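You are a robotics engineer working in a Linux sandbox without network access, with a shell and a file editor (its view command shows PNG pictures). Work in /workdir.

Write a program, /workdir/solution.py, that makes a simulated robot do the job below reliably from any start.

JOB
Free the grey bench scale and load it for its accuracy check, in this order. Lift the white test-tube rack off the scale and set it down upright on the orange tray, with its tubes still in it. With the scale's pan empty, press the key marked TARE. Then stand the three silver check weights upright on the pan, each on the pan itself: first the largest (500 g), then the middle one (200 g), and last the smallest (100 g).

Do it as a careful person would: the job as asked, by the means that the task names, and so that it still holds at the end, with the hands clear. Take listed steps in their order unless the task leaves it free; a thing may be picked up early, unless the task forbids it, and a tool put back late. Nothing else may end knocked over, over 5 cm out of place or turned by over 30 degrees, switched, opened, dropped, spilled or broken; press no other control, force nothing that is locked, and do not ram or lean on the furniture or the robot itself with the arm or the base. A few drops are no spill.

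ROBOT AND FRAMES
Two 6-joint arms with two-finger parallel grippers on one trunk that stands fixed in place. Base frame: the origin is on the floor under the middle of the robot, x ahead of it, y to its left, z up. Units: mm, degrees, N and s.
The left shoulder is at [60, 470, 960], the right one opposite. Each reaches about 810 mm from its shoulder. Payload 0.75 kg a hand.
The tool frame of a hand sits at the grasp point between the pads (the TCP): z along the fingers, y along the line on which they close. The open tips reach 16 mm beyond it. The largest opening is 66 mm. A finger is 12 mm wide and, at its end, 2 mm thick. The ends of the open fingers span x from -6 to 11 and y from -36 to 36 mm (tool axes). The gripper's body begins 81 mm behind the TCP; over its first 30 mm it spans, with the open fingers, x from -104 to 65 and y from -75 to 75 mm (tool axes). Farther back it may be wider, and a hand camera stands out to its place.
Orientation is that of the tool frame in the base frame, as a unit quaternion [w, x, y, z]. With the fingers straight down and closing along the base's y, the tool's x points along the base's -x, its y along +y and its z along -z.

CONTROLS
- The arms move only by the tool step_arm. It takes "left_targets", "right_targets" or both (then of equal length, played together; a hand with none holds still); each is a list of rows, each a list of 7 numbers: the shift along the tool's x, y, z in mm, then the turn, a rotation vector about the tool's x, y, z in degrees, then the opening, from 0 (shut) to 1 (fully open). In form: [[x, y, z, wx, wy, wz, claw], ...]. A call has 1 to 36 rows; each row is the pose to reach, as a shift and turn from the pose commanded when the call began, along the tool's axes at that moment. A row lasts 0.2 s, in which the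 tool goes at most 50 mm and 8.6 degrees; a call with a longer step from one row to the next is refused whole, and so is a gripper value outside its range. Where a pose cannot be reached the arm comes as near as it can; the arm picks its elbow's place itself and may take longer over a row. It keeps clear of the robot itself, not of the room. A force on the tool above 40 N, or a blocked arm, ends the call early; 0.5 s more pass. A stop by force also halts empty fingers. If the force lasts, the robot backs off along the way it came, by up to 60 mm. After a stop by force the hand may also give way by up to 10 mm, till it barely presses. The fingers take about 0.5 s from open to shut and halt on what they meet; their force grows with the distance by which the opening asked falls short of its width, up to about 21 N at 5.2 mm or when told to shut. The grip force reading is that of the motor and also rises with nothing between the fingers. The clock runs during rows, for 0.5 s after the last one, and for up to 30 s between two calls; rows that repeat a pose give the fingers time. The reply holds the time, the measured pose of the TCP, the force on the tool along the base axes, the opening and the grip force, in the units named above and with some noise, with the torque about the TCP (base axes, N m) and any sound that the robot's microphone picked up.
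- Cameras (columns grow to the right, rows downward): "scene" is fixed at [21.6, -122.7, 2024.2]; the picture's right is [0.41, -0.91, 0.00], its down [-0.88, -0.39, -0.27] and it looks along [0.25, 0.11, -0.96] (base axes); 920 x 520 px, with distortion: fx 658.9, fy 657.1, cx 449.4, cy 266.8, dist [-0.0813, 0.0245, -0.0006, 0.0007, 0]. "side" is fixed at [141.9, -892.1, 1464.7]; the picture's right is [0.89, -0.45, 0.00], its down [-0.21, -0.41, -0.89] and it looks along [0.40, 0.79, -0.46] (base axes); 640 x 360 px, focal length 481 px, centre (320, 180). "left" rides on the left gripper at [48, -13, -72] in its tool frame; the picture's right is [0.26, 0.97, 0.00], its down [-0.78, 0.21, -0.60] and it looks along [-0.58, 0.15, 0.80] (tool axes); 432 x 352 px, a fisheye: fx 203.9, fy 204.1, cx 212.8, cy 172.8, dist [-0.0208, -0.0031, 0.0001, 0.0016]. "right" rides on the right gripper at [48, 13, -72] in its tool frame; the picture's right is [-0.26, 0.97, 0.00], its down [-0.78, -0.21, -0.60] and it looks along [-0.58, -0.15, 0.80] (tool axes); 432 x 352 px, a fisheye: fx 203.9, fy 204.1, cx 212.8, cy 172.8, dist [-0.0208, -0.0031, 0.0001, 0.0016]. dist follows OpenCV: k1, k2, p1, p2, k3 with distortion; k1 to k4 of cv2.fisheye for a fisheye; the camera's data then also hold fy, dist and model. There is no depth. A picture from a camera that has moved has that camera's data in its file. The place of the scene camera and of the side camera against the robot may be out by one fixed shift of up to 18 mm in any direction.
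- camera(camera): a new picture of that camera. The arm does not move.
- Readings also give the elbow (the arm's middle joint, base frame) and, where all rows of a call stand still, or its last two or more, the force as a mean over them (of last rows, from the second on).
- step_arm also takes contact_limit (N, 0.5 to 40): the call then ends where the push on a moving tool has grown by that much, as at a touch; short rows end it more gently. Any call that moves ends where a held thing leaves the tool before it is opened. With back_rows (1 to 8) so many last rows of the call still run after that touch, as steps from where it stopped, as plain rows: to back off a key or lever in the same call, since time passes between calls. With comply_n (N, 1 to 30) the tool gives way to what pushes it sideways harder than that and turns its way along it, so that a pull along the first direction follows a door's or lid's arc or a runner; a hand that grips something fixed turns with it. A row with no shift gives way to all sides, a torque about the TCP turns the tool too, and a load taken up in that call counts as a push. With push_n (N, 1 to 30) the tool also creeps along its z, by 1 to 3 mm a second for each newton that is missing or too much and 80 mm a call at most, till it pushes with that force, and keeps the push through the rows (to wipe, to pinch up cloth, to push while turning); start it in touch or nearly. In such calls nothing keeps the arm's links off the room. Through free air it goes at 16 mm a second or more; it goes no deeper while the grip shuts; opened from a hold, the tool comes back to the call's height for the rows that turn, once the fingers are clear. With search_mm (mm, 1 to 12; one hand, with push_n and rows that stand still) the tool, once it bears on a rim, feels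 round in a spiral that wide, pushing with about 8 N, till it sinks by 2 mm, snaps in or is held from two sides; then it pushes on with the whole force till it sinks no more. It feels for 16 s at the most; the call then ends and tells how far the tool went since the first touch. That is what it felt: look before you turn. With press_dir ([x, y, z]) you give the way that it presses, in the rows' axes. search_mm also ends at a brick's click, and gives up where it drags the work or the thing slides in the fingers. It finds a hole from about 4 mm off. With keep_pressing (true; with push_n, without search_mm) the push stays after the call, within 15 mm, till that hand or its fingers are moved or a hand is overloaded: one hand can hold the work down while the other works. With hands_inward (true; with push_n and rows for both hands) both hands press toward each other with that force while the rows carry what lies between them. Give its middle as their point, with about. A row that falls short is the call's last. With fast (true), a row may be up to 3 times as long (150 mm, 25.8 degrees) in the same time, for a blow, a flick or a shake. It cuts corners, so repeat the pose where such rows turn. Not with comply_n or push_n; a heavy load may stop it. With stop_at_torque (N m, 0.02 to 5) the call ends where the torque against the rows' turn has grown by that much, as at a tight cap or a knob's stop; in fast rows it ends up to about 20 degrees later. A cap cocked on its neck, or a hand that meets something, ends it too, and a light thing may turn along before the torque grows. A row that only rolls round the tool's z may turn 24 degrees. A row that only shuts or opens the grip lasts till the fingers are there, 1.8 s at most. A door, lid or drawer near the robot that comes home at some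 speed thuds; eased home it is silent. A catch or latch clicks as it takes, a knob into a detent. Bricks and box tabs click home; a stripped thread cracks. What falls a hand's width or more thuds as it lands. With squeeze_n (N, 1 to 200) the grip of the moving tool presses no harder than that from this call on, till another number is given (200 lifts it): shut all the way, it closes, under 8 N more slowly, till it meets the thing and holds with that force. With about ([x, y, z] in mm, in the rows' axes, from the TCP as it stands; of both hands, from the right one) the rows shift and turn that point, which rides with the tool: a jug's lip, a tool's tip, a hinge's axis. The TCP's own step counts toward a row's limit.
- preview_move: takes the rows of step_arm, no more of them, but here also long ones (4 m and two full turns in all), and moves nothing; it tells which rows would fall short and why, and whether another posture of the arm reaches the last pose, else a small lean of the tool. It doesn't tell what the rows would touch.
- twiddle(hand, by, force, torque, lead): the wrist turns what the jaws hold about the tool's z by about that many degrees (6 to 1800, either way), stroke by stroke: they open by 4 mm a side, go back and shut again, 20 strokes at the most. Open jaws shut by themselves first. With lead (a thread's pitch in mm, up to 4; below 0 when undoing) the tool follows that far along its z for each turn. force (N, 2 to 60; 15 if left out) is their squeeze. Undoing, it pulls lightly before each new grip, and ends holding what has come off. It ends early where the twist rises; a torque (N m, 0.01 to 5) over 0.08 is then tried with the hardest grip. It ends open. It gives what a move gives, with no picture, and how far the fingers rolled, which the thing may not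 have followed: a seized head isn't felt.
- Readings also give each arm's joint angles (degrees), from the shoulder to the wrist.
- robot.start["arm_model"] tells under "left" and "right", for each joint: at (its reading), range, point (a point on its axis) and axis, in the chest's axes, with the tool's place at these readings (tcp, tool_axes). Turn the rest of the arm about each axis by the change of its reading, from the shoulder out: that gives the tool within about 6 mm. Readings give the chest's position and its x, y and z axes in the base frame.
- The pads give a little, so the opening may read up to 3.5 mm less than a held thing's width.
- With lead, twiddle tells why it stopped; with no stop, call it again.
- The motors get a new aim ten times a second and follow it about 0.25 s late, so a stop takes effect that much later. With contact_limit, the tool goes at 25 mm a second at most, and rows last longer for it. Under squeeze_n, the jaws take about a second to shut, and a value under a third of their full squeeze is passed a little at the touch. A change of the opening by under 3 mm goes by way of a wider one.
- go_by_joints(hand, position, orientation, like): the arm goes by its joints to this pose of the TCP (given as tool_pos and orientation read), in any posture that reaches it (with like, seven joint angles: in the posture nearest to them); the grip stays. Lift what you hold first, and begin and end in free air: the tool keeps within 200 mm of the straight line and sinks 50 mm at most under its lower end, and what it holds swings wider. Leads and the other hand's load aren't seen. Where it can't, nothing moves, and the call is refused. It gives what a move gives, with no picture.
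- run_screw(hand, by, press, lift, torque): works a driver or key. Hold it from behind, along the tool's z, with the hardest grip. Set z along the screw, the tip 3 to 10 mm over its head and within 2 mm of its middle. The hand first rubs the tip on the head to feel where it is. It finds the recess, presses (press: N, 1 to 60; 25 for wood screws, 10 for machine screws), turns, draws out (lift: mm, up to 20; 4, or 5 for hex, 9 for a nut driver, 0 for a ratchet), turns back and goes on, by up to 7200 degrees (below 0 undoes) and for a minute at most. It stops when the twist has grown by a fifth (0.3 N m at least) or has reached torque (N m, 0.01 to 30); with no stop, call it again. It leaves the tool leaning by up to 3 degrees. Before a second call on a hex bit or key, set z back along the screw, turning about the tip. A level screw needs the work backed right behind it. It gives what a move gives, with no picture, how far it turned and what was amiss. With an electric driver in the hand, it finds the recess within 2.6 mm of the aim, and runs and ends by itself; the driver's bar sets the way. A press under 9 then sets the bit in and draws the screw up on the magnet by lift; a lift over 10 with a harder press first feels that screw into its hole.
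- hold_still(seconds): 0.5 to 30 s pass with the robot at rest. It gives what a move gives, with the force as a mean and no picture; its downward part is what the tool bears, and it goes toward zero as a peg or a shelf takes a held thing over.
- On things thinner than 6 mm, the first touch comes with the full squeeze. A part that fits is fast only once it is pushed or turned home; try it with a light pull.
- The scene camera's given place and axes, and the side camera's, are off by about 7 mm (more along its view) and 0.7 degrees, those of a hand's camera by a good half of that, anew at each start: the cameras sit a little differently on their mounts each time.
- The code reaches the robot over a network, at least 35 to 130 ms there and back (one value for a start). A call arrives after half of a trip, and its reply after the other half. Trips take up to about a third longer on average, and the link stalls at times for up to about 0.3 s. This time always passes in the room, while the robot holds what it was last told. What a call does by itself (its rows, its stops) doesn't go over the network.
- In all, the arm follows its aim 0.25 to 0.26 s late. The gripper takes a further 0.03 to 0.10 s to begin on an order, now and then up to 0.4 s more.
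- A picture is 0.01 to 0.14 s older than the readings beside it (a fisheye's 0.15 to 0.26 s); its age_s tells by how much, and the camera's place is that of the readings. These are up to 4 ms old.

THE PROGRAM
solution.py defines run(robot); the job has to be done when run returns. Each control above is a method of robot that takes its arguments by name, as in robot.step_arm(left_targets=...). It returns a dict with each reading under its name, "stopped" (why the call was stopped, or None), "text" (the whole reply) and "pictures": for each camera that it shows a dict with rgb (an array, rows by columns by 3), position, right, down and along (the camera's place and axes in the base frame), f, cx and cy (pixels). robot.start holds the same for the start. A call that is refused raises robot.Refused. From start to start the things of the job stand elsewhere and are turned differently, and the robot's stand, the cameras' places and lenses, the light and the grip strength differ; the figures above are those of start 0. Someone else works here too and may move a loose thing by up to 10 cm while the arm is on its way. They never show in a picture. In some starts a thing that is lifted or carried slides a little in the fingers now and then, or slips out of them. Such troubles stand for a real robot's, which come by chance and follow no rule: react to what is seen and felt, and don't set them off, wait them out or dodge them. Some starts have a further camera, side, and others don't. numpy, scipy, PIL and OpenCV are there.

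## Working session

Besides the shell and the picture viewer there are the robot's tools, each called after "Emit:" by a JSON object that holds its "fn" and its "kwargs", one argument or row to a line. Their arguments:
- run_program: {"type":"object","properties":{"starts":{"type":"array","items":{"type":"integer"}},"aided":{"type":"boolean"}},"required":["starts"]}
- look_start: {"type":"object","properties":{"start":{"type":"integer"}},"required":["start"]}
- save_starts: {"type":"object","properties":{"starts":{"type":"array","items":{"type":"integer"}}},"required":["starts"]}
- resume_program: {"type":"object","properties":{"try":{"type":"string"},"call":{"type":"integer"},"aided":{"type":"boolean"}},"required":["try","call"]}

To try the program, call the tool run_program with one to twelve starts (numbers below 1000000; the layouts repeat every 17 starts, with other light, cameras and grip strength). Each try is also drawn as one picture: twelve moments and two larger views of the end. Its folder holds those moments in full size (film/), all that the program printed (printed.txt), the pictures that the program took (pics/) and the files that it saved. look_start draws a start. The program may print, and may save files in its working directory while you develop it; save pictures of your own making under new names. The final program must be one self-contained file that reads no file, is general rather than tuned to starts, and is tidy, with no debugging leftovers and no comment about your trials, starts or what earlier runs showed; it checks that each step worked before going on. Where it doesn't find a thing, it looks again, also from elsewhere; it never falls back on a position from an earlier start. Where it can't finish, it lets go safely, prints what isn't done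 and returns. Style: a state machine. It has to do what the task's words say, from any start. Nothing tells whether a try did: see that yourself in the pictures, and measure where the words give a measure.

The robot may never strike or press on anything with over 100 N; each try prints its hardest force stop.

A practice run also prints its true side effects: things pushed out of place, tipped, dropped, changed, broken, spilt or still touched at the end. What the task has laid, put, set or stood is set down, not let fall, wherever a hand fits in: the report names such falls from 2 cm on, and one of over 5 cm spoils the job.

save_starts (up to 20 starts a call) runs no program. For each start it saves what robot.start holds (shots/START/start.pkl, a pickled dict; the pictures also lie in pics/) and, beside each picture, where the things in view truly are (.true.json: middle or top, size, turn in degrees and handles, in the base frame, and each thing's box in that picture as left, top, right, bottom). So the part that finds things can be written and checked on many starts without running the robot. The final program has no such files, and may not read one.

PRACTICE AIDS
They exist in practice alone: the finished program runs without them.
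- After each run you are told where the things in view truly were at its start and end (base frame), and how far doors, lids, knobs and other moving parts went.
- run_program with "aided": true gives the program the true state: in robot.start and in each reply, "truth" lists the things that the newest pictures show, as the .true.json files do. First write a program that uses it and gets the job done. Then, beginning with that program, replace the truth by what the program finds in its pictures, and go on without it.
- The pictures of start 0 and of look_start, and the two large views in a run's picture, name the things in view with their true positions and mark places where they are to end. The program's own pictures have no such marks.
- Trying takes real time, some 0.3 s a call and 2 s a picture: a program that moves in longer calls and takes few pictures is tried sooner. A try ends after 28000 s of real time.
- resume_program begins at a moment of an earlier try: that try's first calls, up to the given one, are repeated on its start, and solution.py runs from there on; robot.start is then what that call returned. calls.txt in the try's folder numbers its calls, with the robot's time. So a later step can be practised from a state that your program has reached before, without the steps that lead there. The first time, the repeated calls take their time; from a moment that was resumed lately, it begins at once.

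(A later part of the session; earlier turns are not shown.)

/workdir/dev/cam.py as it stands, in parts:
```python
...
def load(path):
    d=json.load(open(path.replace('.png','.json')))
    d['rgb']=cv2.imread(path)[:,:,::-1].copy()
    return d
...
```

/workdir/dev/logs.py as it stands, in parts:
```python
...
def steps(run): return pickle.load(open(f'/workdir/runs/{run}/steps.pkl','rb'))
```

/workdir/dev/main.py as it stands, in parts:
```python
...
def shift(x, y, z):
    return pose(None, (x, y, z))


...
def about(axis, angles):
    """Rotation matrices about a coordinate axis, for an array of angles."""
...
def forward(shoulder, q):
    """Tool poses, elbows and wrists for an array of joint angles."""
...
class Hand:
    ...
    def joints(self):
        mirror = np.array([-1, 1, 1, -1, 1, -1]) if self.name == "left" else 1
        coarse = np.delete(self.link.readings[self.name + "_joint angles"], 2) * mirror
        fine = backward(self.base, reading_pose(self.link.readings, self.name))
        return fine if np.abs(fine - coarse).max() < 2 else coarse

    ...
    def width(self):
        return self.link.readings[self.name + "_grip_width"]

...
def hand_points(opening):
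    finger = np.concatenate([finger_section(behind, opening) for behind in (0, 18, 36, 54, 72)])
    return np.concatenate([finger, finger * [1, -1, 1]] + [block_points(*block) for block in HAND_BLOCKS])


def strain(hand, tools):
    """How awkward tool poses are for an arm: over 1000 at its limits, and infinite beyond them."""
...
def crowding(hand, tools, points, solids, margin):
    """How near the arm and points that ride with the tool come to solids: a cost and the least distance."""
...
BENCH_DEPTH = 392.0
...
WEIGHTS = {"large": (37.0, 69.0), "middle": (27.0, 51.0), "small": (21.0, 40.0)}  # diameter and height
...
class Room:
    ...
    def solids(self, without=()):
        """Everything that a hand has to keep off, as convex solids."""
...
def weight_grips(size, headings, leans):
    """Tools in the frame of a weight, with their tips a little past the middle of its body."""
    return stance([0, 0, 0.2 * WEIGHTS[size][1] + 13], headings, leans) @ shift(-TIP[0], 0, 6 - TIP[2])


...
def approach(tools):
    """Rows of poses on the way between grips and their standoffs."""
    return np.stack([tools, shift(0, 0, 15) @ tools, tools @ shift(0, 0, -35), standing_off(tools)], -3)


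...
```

View /workdir/dev/a.png

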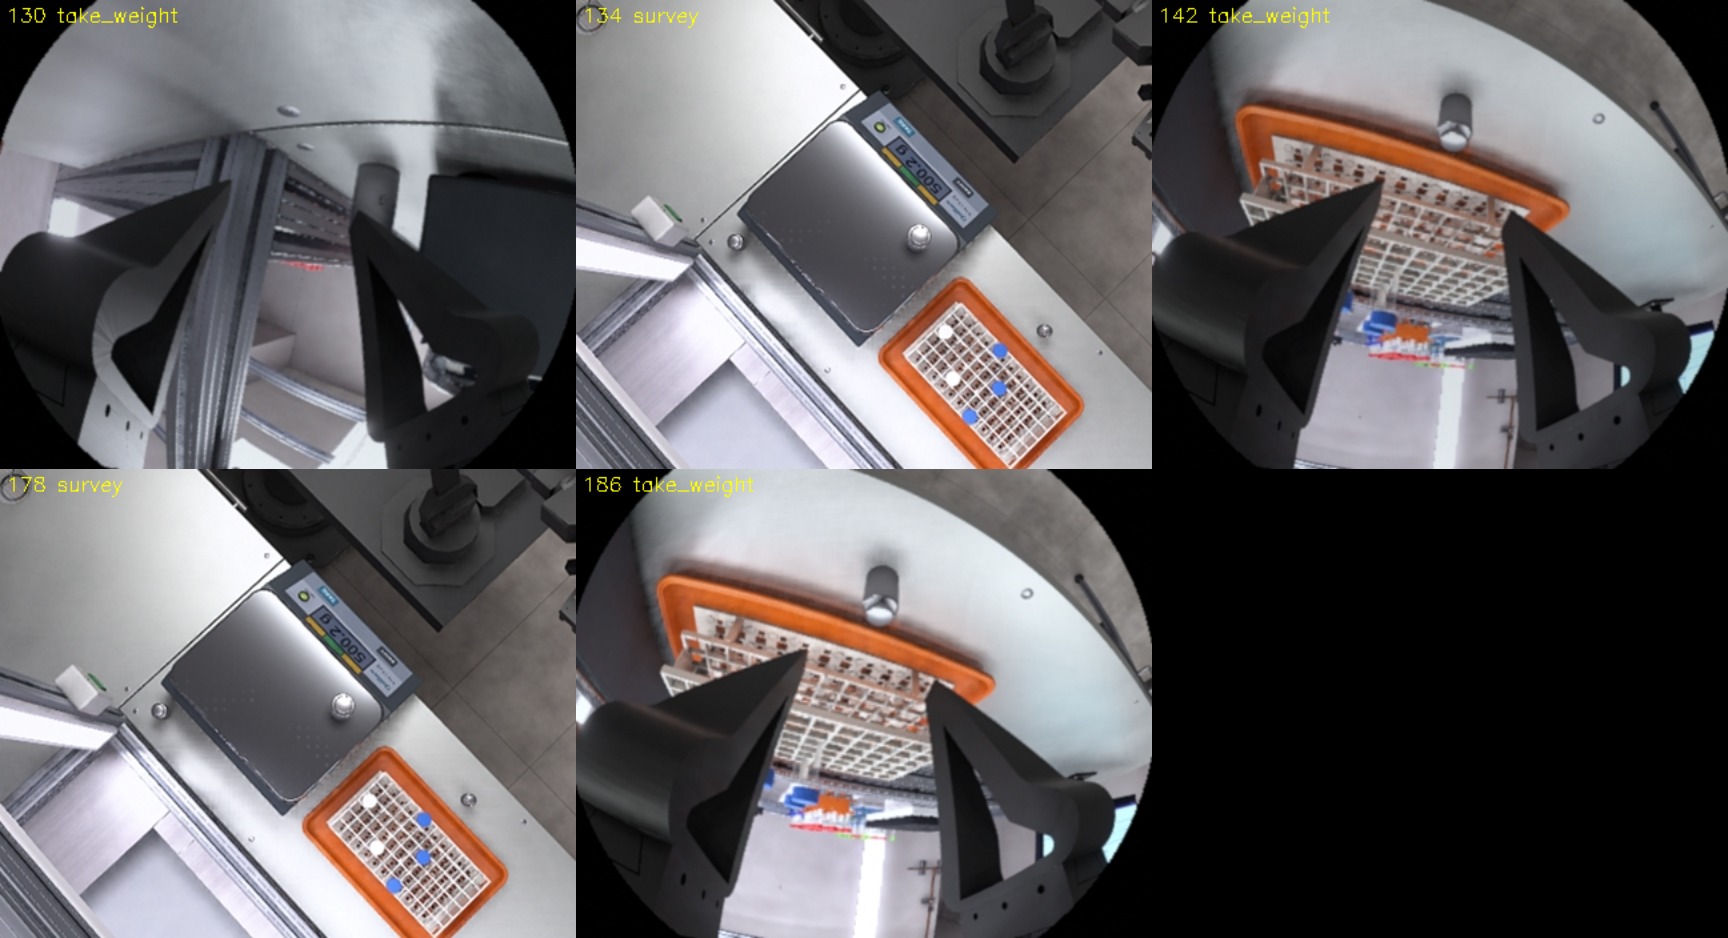

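View /workdir/runs/022_start61/film.png

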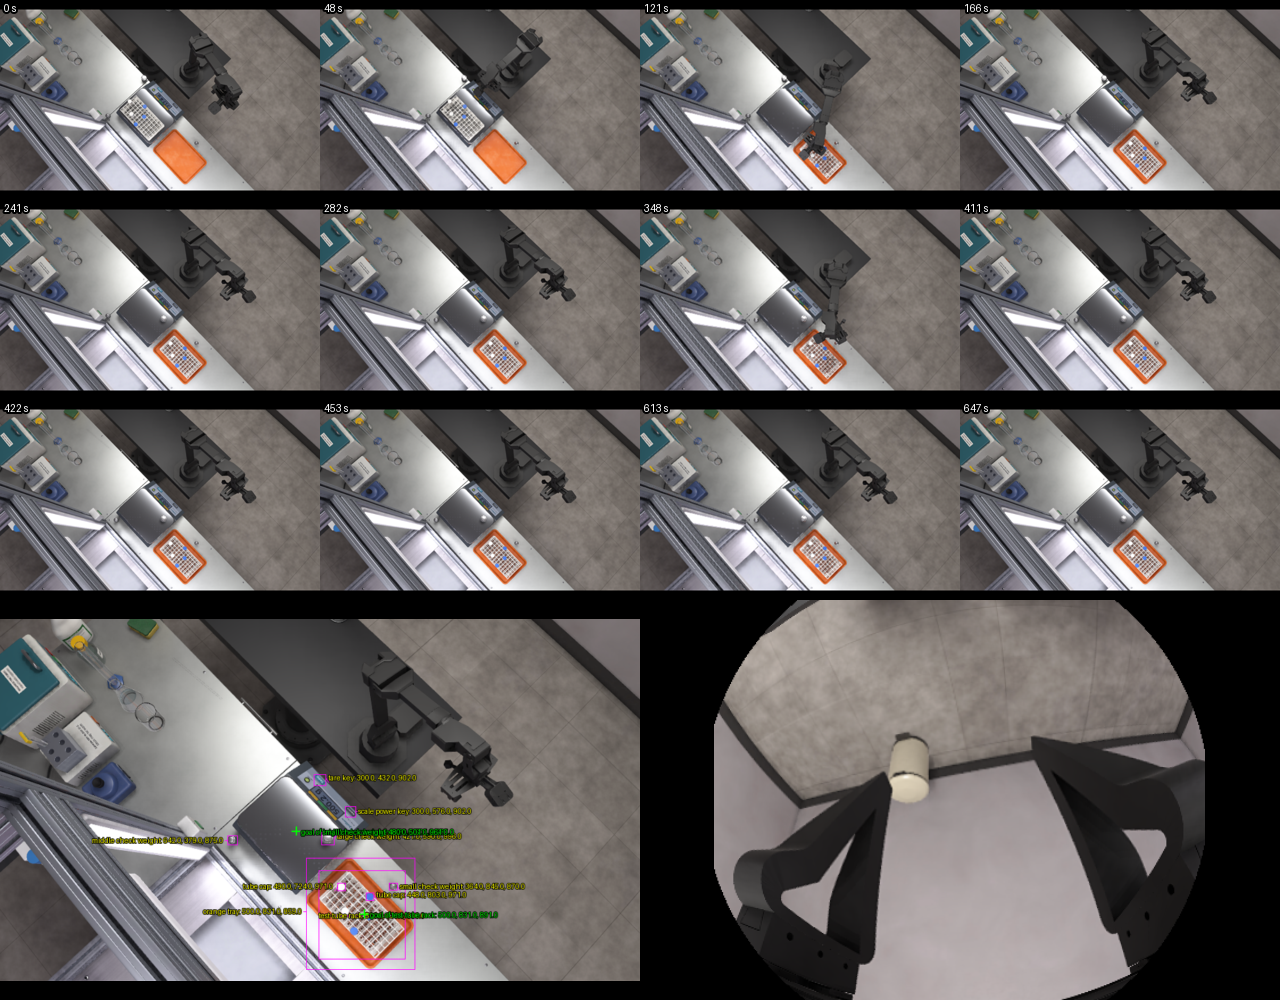

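```bash
cd /workdir/dev; cat t_plan.py | head -50; cat green.py | head -30; cat parts/b_fingers.py
```

```text
import sys,time; sys.path.insert(0,'/workdir/dev')
from main import *
from green import truth
import pickle
np.set_printoptions(precision=0,suppress=True,linewidth=200)
class R: pass
def room_of(th,front=None):
    r=Room(); r.pan=shift(*th['scale pan']['top']); t=th['orange tray']; r.tray=level(*t['centre'][:2],TRAY_RIM,t['yaw'])
    t=th['test-tube rack']; r.rack=level(*t['centre'][:2],t['foot_top_z'][1],wrap(t['yaw'],180))
    r.weights={s:shift(*th[s+' check weight']['centre'][:2],th[s+' check weight']['foot_top_z'][0]) for s in WEIGHTS}
    r.front=r.pan[0,3]-(262 if r.pan[0,3]==511 else 182)
    return r
if __name__=='__main__':
  for s in map(int,sys.argv[1:]):
    rb=R(); rb.start=pickle.load(open(f'/workdir/shots/{s}/start.pkl','rb')); room=room_of(truth(s))
    hands=[Hand(Link(rb),n) for n in ('left','right')]
    t0=time.time(); out=[]
    try:
        legs=plan_rack(hands,room)
        out.append(''); room.rack=legs[-1][2]
        h,g=plan_key(hands,room); out.append(f"key {h.name[0]} {polar(h,room.pan@KEY@g)[3:]}")
        for i,size in enumerate(WEIGHTS):
            h,t,p=plan_weight(hands,room,size,reserve(hands,room,list(WEIGHTS)[i+1:]))
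            near,c=[crowding(h,approach(x),hand_points(WEIGHTS[size][0]+PLAY),room.solids((size,'bench','pan')),25)[1].min() for x in (t,p)]
            room.weights[size]=p@inverse(t)@room.weights[size]
            out.append(f"{size[0]} {h.name[0]} {polar(h,t)[3:]} d{near:.0f} ->{(room.weights[size]-room.pan)[:2,3]}{polar(h,p)[3]:.0f} d{c:.0f}")
    except Trouble as e: out.append(str(e))
    print(s,' | '.join(out),f'{time.time()-t0:.1f}s')
import sys; sys.path.insert(0,'dev')
from main import *
import pickle,json
def rays(v,px):
    from scipy.optimize import least_squares
    r=least_squares(lambda a:v.lens(np.r_[a,1.0])-px,[0,0]).x
    return v.pose[:3,3],unit(v.pose[:3,:3]@np.r_[r,1])
def truth(s):
    th={}
    for c in ['scene','right','left','side']:
        for t in json.load(open(f'/workdir/shots/{s}/pics/000_{c}.true.json'))['things']: th[t['name']]=t
    return th
if __name__=='__main__':
  for s in range(17):
    st=pickle.load(open(f'/workdir/shots/{s}/start.pkl','rb')); th=truth(s); pan=np.array(th['scale pan']['top'])
    out=[]
    for cam in ['scene','side']:
        v=View(st['pictures'][cam]); hsv=cv2.cvtColor(st['pictures'][cam]['rgb'],cv2.COLOR_RGB2HSV)
        m=((hsv[...,0]>60)&(hsv[...,0]<85)&(hsv[...,1]>110)&(hsv[...,2]>60)).astype(np.uint8)
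        n,l,stt,c=cv2.connectedComponentsWithStats(m)
        r=[]
        for k in range(1,n):
            if stt[k,4]>12:
                o,d=rays(v,c[k]); p=o+d*(1050-o[2])/d[2]
                r.append(((p-pan)[:2].round().tolist(),int(stt[k,4])))
        out.append(r[:4])
    print(s,pan,out)


# ---------------------------------------------------------------- the fingers in a hand's picture

FULL_OPENING = 66.0
TIP = np.array([3.9, 0.0, 15.5])  # between the finger ends, in the tool frame


def finger_section(behind, opening):
    """Corners of the finger on the +y side, so far behind its end: inner back, inner front, outer front, outer back."""
    back, front = -0.75 - 0.347 * behind, 8.66 + 0.208 * behind
    inner, outer = opening / 2 + 0.091 * behind, opening / 2 + 1.5 + 0.411 * behind
    z = TIP[2] - behind
    return np.array([[back, inner, z], [front, inner, z], [front, outer, z], [back, outer, z]])


def mask_fingers(view, tool, opening):
    """Marks what the fingers hide as out of view."""
    sections = np.array([finger_section(behind, opening) for behind in (0, 15, 30, 42, 55, 70, 85)])
    sections[4:, 1:3, 0] += 9  # the knuckle
    for side, k in itertools.product((1, -1), range(len(sections) - 1)):
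        view.hide(sections[k:k + 2] * [1, side, 1], tool)


def finger_outline(opening):
    """Points on the outline of both fingers as the hand's camera sees it, and the lines' directions."""
    root, end, far = (finger_section(behind, opening) for behind in (0, 2, 40))
    edges = [(end[0], far[0], 10), (end[2], far[2] * 0.7 + end[2] * 0.3, 8),
             (root[0] + [2, 0, 0], root[1] - [3, 0, 0], 5)]
    points = np.concatenate([np.linspace(a, b, n) for a, b, n in edges])
    tangents = np.concatenate([np.tile(unit(b - a), (n, 1)) for a, b, n in edges])
    return np.r_[points, points * [1, -1, 1]], np.r_[tangents, tangents * [1, -1, 1]]


def calibrate_mount(picture, stated, opening):
    """The camera's pose in the tool frame, found from the fingers' outline, and the share of it that was seen."""
    view = View(picture, stated)
    root = ndimage.gaussian_filter(np.sqrt(view.grey), 0.7)
    points, tangents = finger_outline(opening)
    cores = np.c_[np.full(len(points), 2.5), np.sign(points[:, 1]) * (opening / 2 + 5), np.full(len(points), -8)]
    normal = normals(view, np.eye(4), points, tangents)
    normal *= np.sign(((view.pixels(points) - view.pixels(cores)) * normal).sum(1))[:, None]

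    def edge(pixels):
        rise = view.sample(root, pixels + 0.8 * normal) - view.sample(root, pixels - 0.8 * normal)
        return rise * (view.sample(root, pixels - 2.5 * normal) < 11)

    steps = lattice(*[np.arange(-12, 12.1)] * 3).reshape(-1, 3)
    scores = np.clip(edge(view.pixels(points + steps[:, None])), -1, 2).mean(1) - 0.0005 * (steps ** 2).sum(1)
    tool = shift(*steps[scores.argmax()])
    for reach in (3, 2):
        tries = view.pixels(points, tool) + np.arange(-reach, reach + 0.1, 0.2)[:, None, None] * normal
        rise = edge(tries)
        found, weight = tries[rise.argmax(0), np.arange(len(points))], np.clip(rise.max(0) / 2, 0, 1) ** 2
        tool = fit_pose(lambda t: ((view.pixels(points, t) - found) * normal).sum(1) * weight / 0.3,
                        tool, [4, 4, 4, 0.2, 0.2, 0.2])
    return inverse(tool) @ stated, np.mean(edge(view.pixels(points, tool)) > 1)
```

```bash
cd /workdir/dev; cat > t_fric4.py <<'E'
from logs import *
import matplotlib; matplotlib.use('Agg'); import matplotlib.pyplot as plt
rows=[]
runs=[f.split('/')[-2] for f in sorted(glob.glob('/workdir/runs/02[012]_*/steps.pkl'))]
for ri,run in enumerate(runs):
    for s in steps(run):
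        for k,hn in enumerate(('left','right')):
            mirror=np.array([-1,1,1,-1,1,-1]) if hn=='left' else 1
            q=np.delete(s[hn+'_joint angles'],2)*mirror; sh=np.array([60,470*(1-2*k),960.])
            tool,el,wr=forward(sh,q); F=np.array(s[hn+'_force']); M=np.array(s[hn+'_moment'])
            ax=about(2,q[0])[:,1]; p=tool[:3,3]
            ts=(np.cross((p-sh)/1000,F)+M)@ax; te=(np.cross((p-el)/1000,F)+M)@ax
            w=s[hn+'_grip_width']; held=s[hn+'_finger_force']>15
            m=0 if not held else .5 if 33<w<39 else .2 if 23<w<29 else .1 if 17<w<23 else .3 if w>39 else 0
            rad=lambda x:np.hypot(*(x-sh)[:2])/1000
            rows.append((ri,k,s['n'],m,np.linalg.norm(F),ts,te,np.linalg.norm(wr-sh),rad(p),rad(wr),rad(el)*np.sign(q[1]+11.3),q[2],bool(s['stopped'] and 'force' in s['stopped'] and hn in s['stopped'])))
R=np.array(rows); pickle.dump((runs,R),open('fric.pkl','wb'))
fig,ax=plt.subplots(2,3,figsize=(18,11))
for a,m in zip(ax.flat,(0,.2,.5)):
    r=R[R[:,3]==m]; a.scatter(r[:,7],r[:,4],c=r[:,8],s=6,cmap='jet',vmin=.3,vmax=.75); a.set_title(f'F vs span m={m}'); a.grid(); a.set_xlim(350,610)
    st=r[r[:,12]>0]; a.scatter(st[:,7],st[:,4]*0+41,c=st[:,8],marker='x',cmap='jet',vmin=.3,vmax=.75)
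col={0:'k',.1:'c',.2:'g',.3:'b',.5:'r'}
c=[col[m] for m in R[:,3]]
ax[1,0].scatter(R[:,9],R[:,5],c=c,s=3); ax[1,0].set_title('ts vs wrist radius'); ax[1,0].grid()
ax[1,1].scatter(R[:,9]-R[:,10],R[:,6],c=c,s=3); ax[1,1].set_title('te vs forearm radius'); ax[1,1].grid()
r=R[R[:,3]==.3]; ax[1,2].scatter(r[:,7],r[:,4],c=r[:,8],s=6,cmap='jet',vmin=.3,vmax=.75); ax[1,2].set_title('rack'); ax[1,2].grid(); ax[1,2].set_xlim(350,610)
plt.tight_layout(); plt.savefig('a.png',dpi=90)
E
python t_fric4.py
```

```text
Traceback (most recent call last):
  File "/workdir/dev/t_fric4.py", line 2, in <module>
    import matplotlib; matplotlib.use('Agg'); import matplotlib.pyplot as plt
    ^^^^^^^^^^^^^^^^^
ModuleNotFoundError: No module named 'matplotlib'
```

```bash
cd /workdir/dev; python - <<'E'
s=open('t_fric4.py').read()
s=s.replace("import matplotlib; matplotlib.use('Agg'); import matplotlib.pyplot as plt\n","")
s=s[:s.index('fig,ax=')]+'''
for m in (0,.1,.2,.3,.5):
    r=R[R[:,3]==m]; print('m',m,len(r))
    print('  F by span ',' '.join(f"{a}:{r[k,4].max():.0f}({k.sum()},{int(r[k,12].sum())})" for a in range(400,610,15) if (k:=(r[:,7]>=a)&(r[:,7]<a+15)).any()))
    print('  ts by wr  ',' '.join(f"{a}:{r[k,5].min():.1f}/{r[k,5].max():.1f}" for a in range(150,600,50) if (k:=(r[:,9]*1000>=a)&(r[:,9]*1000<a+50)).any()))
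    print('  te by wr  ',' '.join(f"{a}:{r[k,6].min():.1f}/{r[k,6].max():.1f}" for a in range(150,600,50) if (k:=(r[:,9]*1000>=a)&(r[:,9]*1000<a+50)).any()))
print(R[R[:,12]>0][:,[0,1,2,3,7,8,9,11]].round(2).tolist())
'''
open('t_fric4.py','w').write(s)
E
python t_fric4.py
```

```text
m 0 9986
  F by span  400:17(95,0) 415:18(99,0) 430:18(114,0) 445:19(321,0) 460:18(6763,0) 475:21(145,0) 490:24(231,0) 505:25(241,0) 520:25(367,0) 535:30(407,0) 550:31(241,0) 565:34(162,0) 580:36(63,0) 595:38(20,0)
  ts by wr   150:-4.5/2.8 200:-6.6/3.2 250:-5.1/4.9 300:-5.4/4.0 350:-6.1/4.3 400:-6.2/4.7 450:-6.8/5.5 500:-3.7/4.4 550:-2.5/3.8
  te by wr   150:-4.3/4.9 200:-5.3/5.4 250:-4.9/4.8 300:-6.8/5.5 350:-6.6/6.5 400:-7.2/6.7 450:-8.3/6.9 500:-7.1/7.3 550:-7.1/6.7
m 0.1 466
  F by span  400:18(15,0) 415:18(32,0) 430:18(22,0) 445:19(16,0) 460:20(17,0) 475:21(36,0) 490:22(29,0) 505:24(27,0) 520:27(24,0) 535:28(49,0) 550:29(63,0) 565:32(18,0) 580:19(4,0)
  ts by wr   200:-3.9/3.2 250:-5.0/4.1 300:-5.8/4.5 350:-5.0/4.1 400:-6.2/5.8 450:-7.4/5.9 500:-3.5/6.2 550:-1.6/6.1
  te by wr   200:-5.3/5.2 250:-5.9/5.8 300:-7.5/6.1 350:-6.2/6.5 400:-7.4/6.6 450:-8.0/7.2 500:-6.5/7.4 550:-5.7/3.7
m 0.2 532
  F by span  400:20(32,0) 415:21(32,0) 430:20(44,0) 445:21(38,0) 460:22(72,0) 475:23(64,0) 490:25(47,0) 505:25(46,0) 520:28(37,0) 535:31(15,0) 550:33(17,0) 565:35(20,0) 580:23(4,0) 595:40(7,3)
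  ts by wr   250:0.5/3.2 300:-2.4/5.1 350:-6.2/5.6 400:-6.7/6.5 450:-6.5/6.9 500:-4.9/6.7 550:-3.0/6.9
  te by wr   250:-3.9/5.6 300:-4.8/6.2 350:-7.7/7.5 400:-7.2/7.1 450:-7.4/7.2 500:-5.8/7.7 550:-3.8/7.4
m 0.3 1600
  F by span  400:18(12,0) 415:18(20,0) 430:18(31,0) 445:18(49,0) 460:20(71,0) 475:22(118,0) 490:23(139,0) 505:25(274,0) 520:27(243,0) 535:28(322,0) 550:31(200,0) 565:34(69,0) 580:35(6,0) 595:34(2,0)
  ts by wr   250:-4.2/3.5 300:-4.9/4.2 350:-5.1/4.8 400:-6.8/5.3 450:-7.5/5.5 500:-4.4/5.2
  te by wr   250:-6.2/2.7 300:-6.6/6.4 350:-5.9/7.4 400:-7.5/7.7 450:-7.8/8.6 500:-7.5/8.1
m 0.5 558
  F by span  400:20(27,0) 415:21(38,0) 430:22(31,0) 445:22(32,0) 460:23(43,0) 475:24(61,0) 490:27(48,0) 505:28(27,0) 520:30(51,2) 535:39(51,2) 550:32(15,1) 565:37(16,4) 580:36(16,4)
  ts by wr   150:-1.6/3.7 200:-0.9/4.9 250:-0.8/5.8 300:-5.2/6.9 350:-6.0/6.5 400:-6.0/7.9 450:-5.1/7.5 500:-0.8/9.6 550:-2.0/9.2
  te by wr   150:-2.5/4.0 200:-2.7/6.8 250:0.4/7.6 300:-6.7/7.8 350:-6.5/8.8 400:-7.3/8.9 450:-6.7/9.9 500:-5.9/9.1 550:-5.5/8.7
[[6.0, 0.0, 115.0, 0.5, 541.36, 0.66, 0.54, 64.7], [6.0, 0.0, 116.0, 0.5, 534.8, 0.64, 0.53, 67.4], [27.0, 0.0, 180.0, 0.5, 542.78, 0.66, 0.54, 64.1], [27.0, 0.0, 181.0, 0.5, 534.8, 0.64, 0.53, 67.4], [27.0, 1.0, 253.0, 0.5, 584.34, 0.71, 0.56, 42.0], [27.0, 1.0, 254.0, 0.5, 573.8, 0.7, 0.55, 48.8], [27.0, 1.0, 258.0, 0.5, 581.6, 0.71, 0.56, 43.9], [27.0, 1.0, 260.0, 0.5, 585.58, 0.71, 0.55, 41.1], [27.0, 1.0, 261.0, 0.5, 576.95, 0.7, 0.55, 46.9], [27.0, 1.0, 318.0, 0.2, 597.2, 0.73, 0.57, 30.8], [27.0, 1.0, 323.0, 0.2, 595.02, 0.73, 0.57, 33.1], [27.0, 1.0, 328.0, 0.2, 595.02, 0.73, 0.57, 33.1], [29.0, 0.0, 115.0, 0.5, 576.95, 0.61, 0.54, 46.9], [29.0, 0.0, 116.0, 0.5, 563.22, 0.59, 0.54, 54.6], [29.0, 0.0, 118.0, 0.5, 588.08, 0.59, 0.54, 39.2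], [29.0, 0.0, 119.0, 0.5, 579.33, 0.58, 0.54, 45.4]]
```

```bash
cd /workdir/dev; cat > t_61.py <<'E'
from logs import *
snap=pickle.load(open('/workdir/runs/022_start61/snap.pkl','rb'))
job=pickle.loads(snap[135][1]); room=job.room; hand=job.hands[0]; size='middle'
W=room.weights[size]; print(W[:3,3]-room.pan[:3,3],room.front+BENCH_DEPTH-W[0,3])
names=['bench','frame','switch box','scale','pan','tray','rack','large','small']
for up in (0,8,14,22):
  for play in (20,12):
    res=[]
    for lean in range(-24,56,4):
        T=shift(0,0,up)@W@weight_grips(size,np.arange(0,360,5),lean)
        pts=np.r_[hand_points(WEIGHTS[size][0]+play)]
        ways=approach(shift(0,0,2.5)@T)
        st=strain(hand,ways).max(-1); ok=st<1000
        if ok.any():
            least=crowding(hand,ways[ok],pts,room.solids((size,'bench')),25)[1].min(-1)
            i=least.argmax(); k=np.flatnonzero(ok)[i]
            res.append((least[i],lean,k*5,st[k],ways[k]))
    res.sort(key=lambda r:-r[0])
    print(up,play,[(round(r[0],1),r[1],int(r[2]),round(r[3],1)) for r in res[:3]])
    r=res[0]; S=room.solids((size,))
    print('    ',[np.round(crowding(hand,r[4],pts,[s],25)[1]).tolist() for s in S[1:5]])
E
python t_61.py | sed 's/np.float64//g'
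```

```text
[ 161.3 -122.2 -111. ] 52.71529363321224
0 20 [((-3.2), -4, 180, (6.8)), ((-7.4), 36, 70, (6.6)), ((-8.1), 40, 65, (4.4))]
     [[-3.0, -3.0, -1.0, 2.0], [8.0, 6.0, 7.0, 7.0], [6.0, 7.0, 11.0, 23.0], [-3.0, 12.0, 20.0, 32.0]]
0 12 [((-3.2), -4, 180, (6.8)), ((-4.7), 40, 65, (4.4)), ((-6.0), 44, 65, (4.3))]
     [[-3.0, -3.0, -1.0, 2.0], [8.0, 6.0, 7.0, 7.0], [6.0, 7.0, 11.0, 23.0], [-3.0, 12.0, 20.0, 33.0]]
8 20 [((-2.7), -8, 190, (4.7)), ((-3.2), -4, 180, (7.2)), ((-7.1), -12, 200, (3.0))]
     [[-2.0, -2.0, 3.0, 8.0], [14.0, 11.0, 13.0, 15.0], [-2.0, 2.0, 7.0, 21.0], [-3.0, 9.0, 15.0, 24.0]]
8 12 [((-2.7), -8, 190, (4.7)), ((-3.2), -4, 180, (7.2)), ((-4.7), 40, 65, (4.4))]
     [[-2.0, -2.0, 3.0, 8.0], [14.0, 11.0, 13.0, 15.0], [-2.0, 3.0, 8.0, 21.0], [-3.0, 10.0, 15.0, 24.0]]
14 20 [((2.2), -8, 180, (4.9)), ((-5.2), -12, 150, (3.1)), ((-5.5), -4, 185, (7.5))]
     [[2.0, 2.0, 7.0, 13.0], [19.0, 18.0, 20.0, 19.0], [4.0, 10.0, 14.0, 26.0], [3.0, 18.0, 22.0, 30.0]]
14 12 [((2.2), -8, 180, (4.9)), ((-4.7), 40, 65, (4.4)), ((-5.2), -12, 150, (3.1))]
     [[2.0, 2.0, 7.0, 13.0], [19.0, 18.0, 20.0, 19.0], [4.0, 10.0, 14.0, 26.0], [3.0, 18.0, 22.0, 30.0]]
22 20 [((2.8), -12, 180, (3.3)), ((2.2), -8, 180, (5.3)), ((-6.0), -16, 150, (2.0))]
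     [[8.0, 8.0, 15.0, 23.0], [32.0, 27.0, 29.0, 14.0], [7.0, 8.0, 11.0, 21.0], [3.0, 14.0, 17.0, 28.0]]
22 12 [((2.8), -12, 180, (3.3)), ((2.2), -8, 180, (5.3)), ((-3.4), 44, 70, (6.6))]
     [[8.0, 8.0, 15.0, 23.0], [32.0, 27.0, 29.0, 14.0], [7.0, 8.0, 11.0, 21.0], [3.0, 14.0, 17.0, 28.0]]
```

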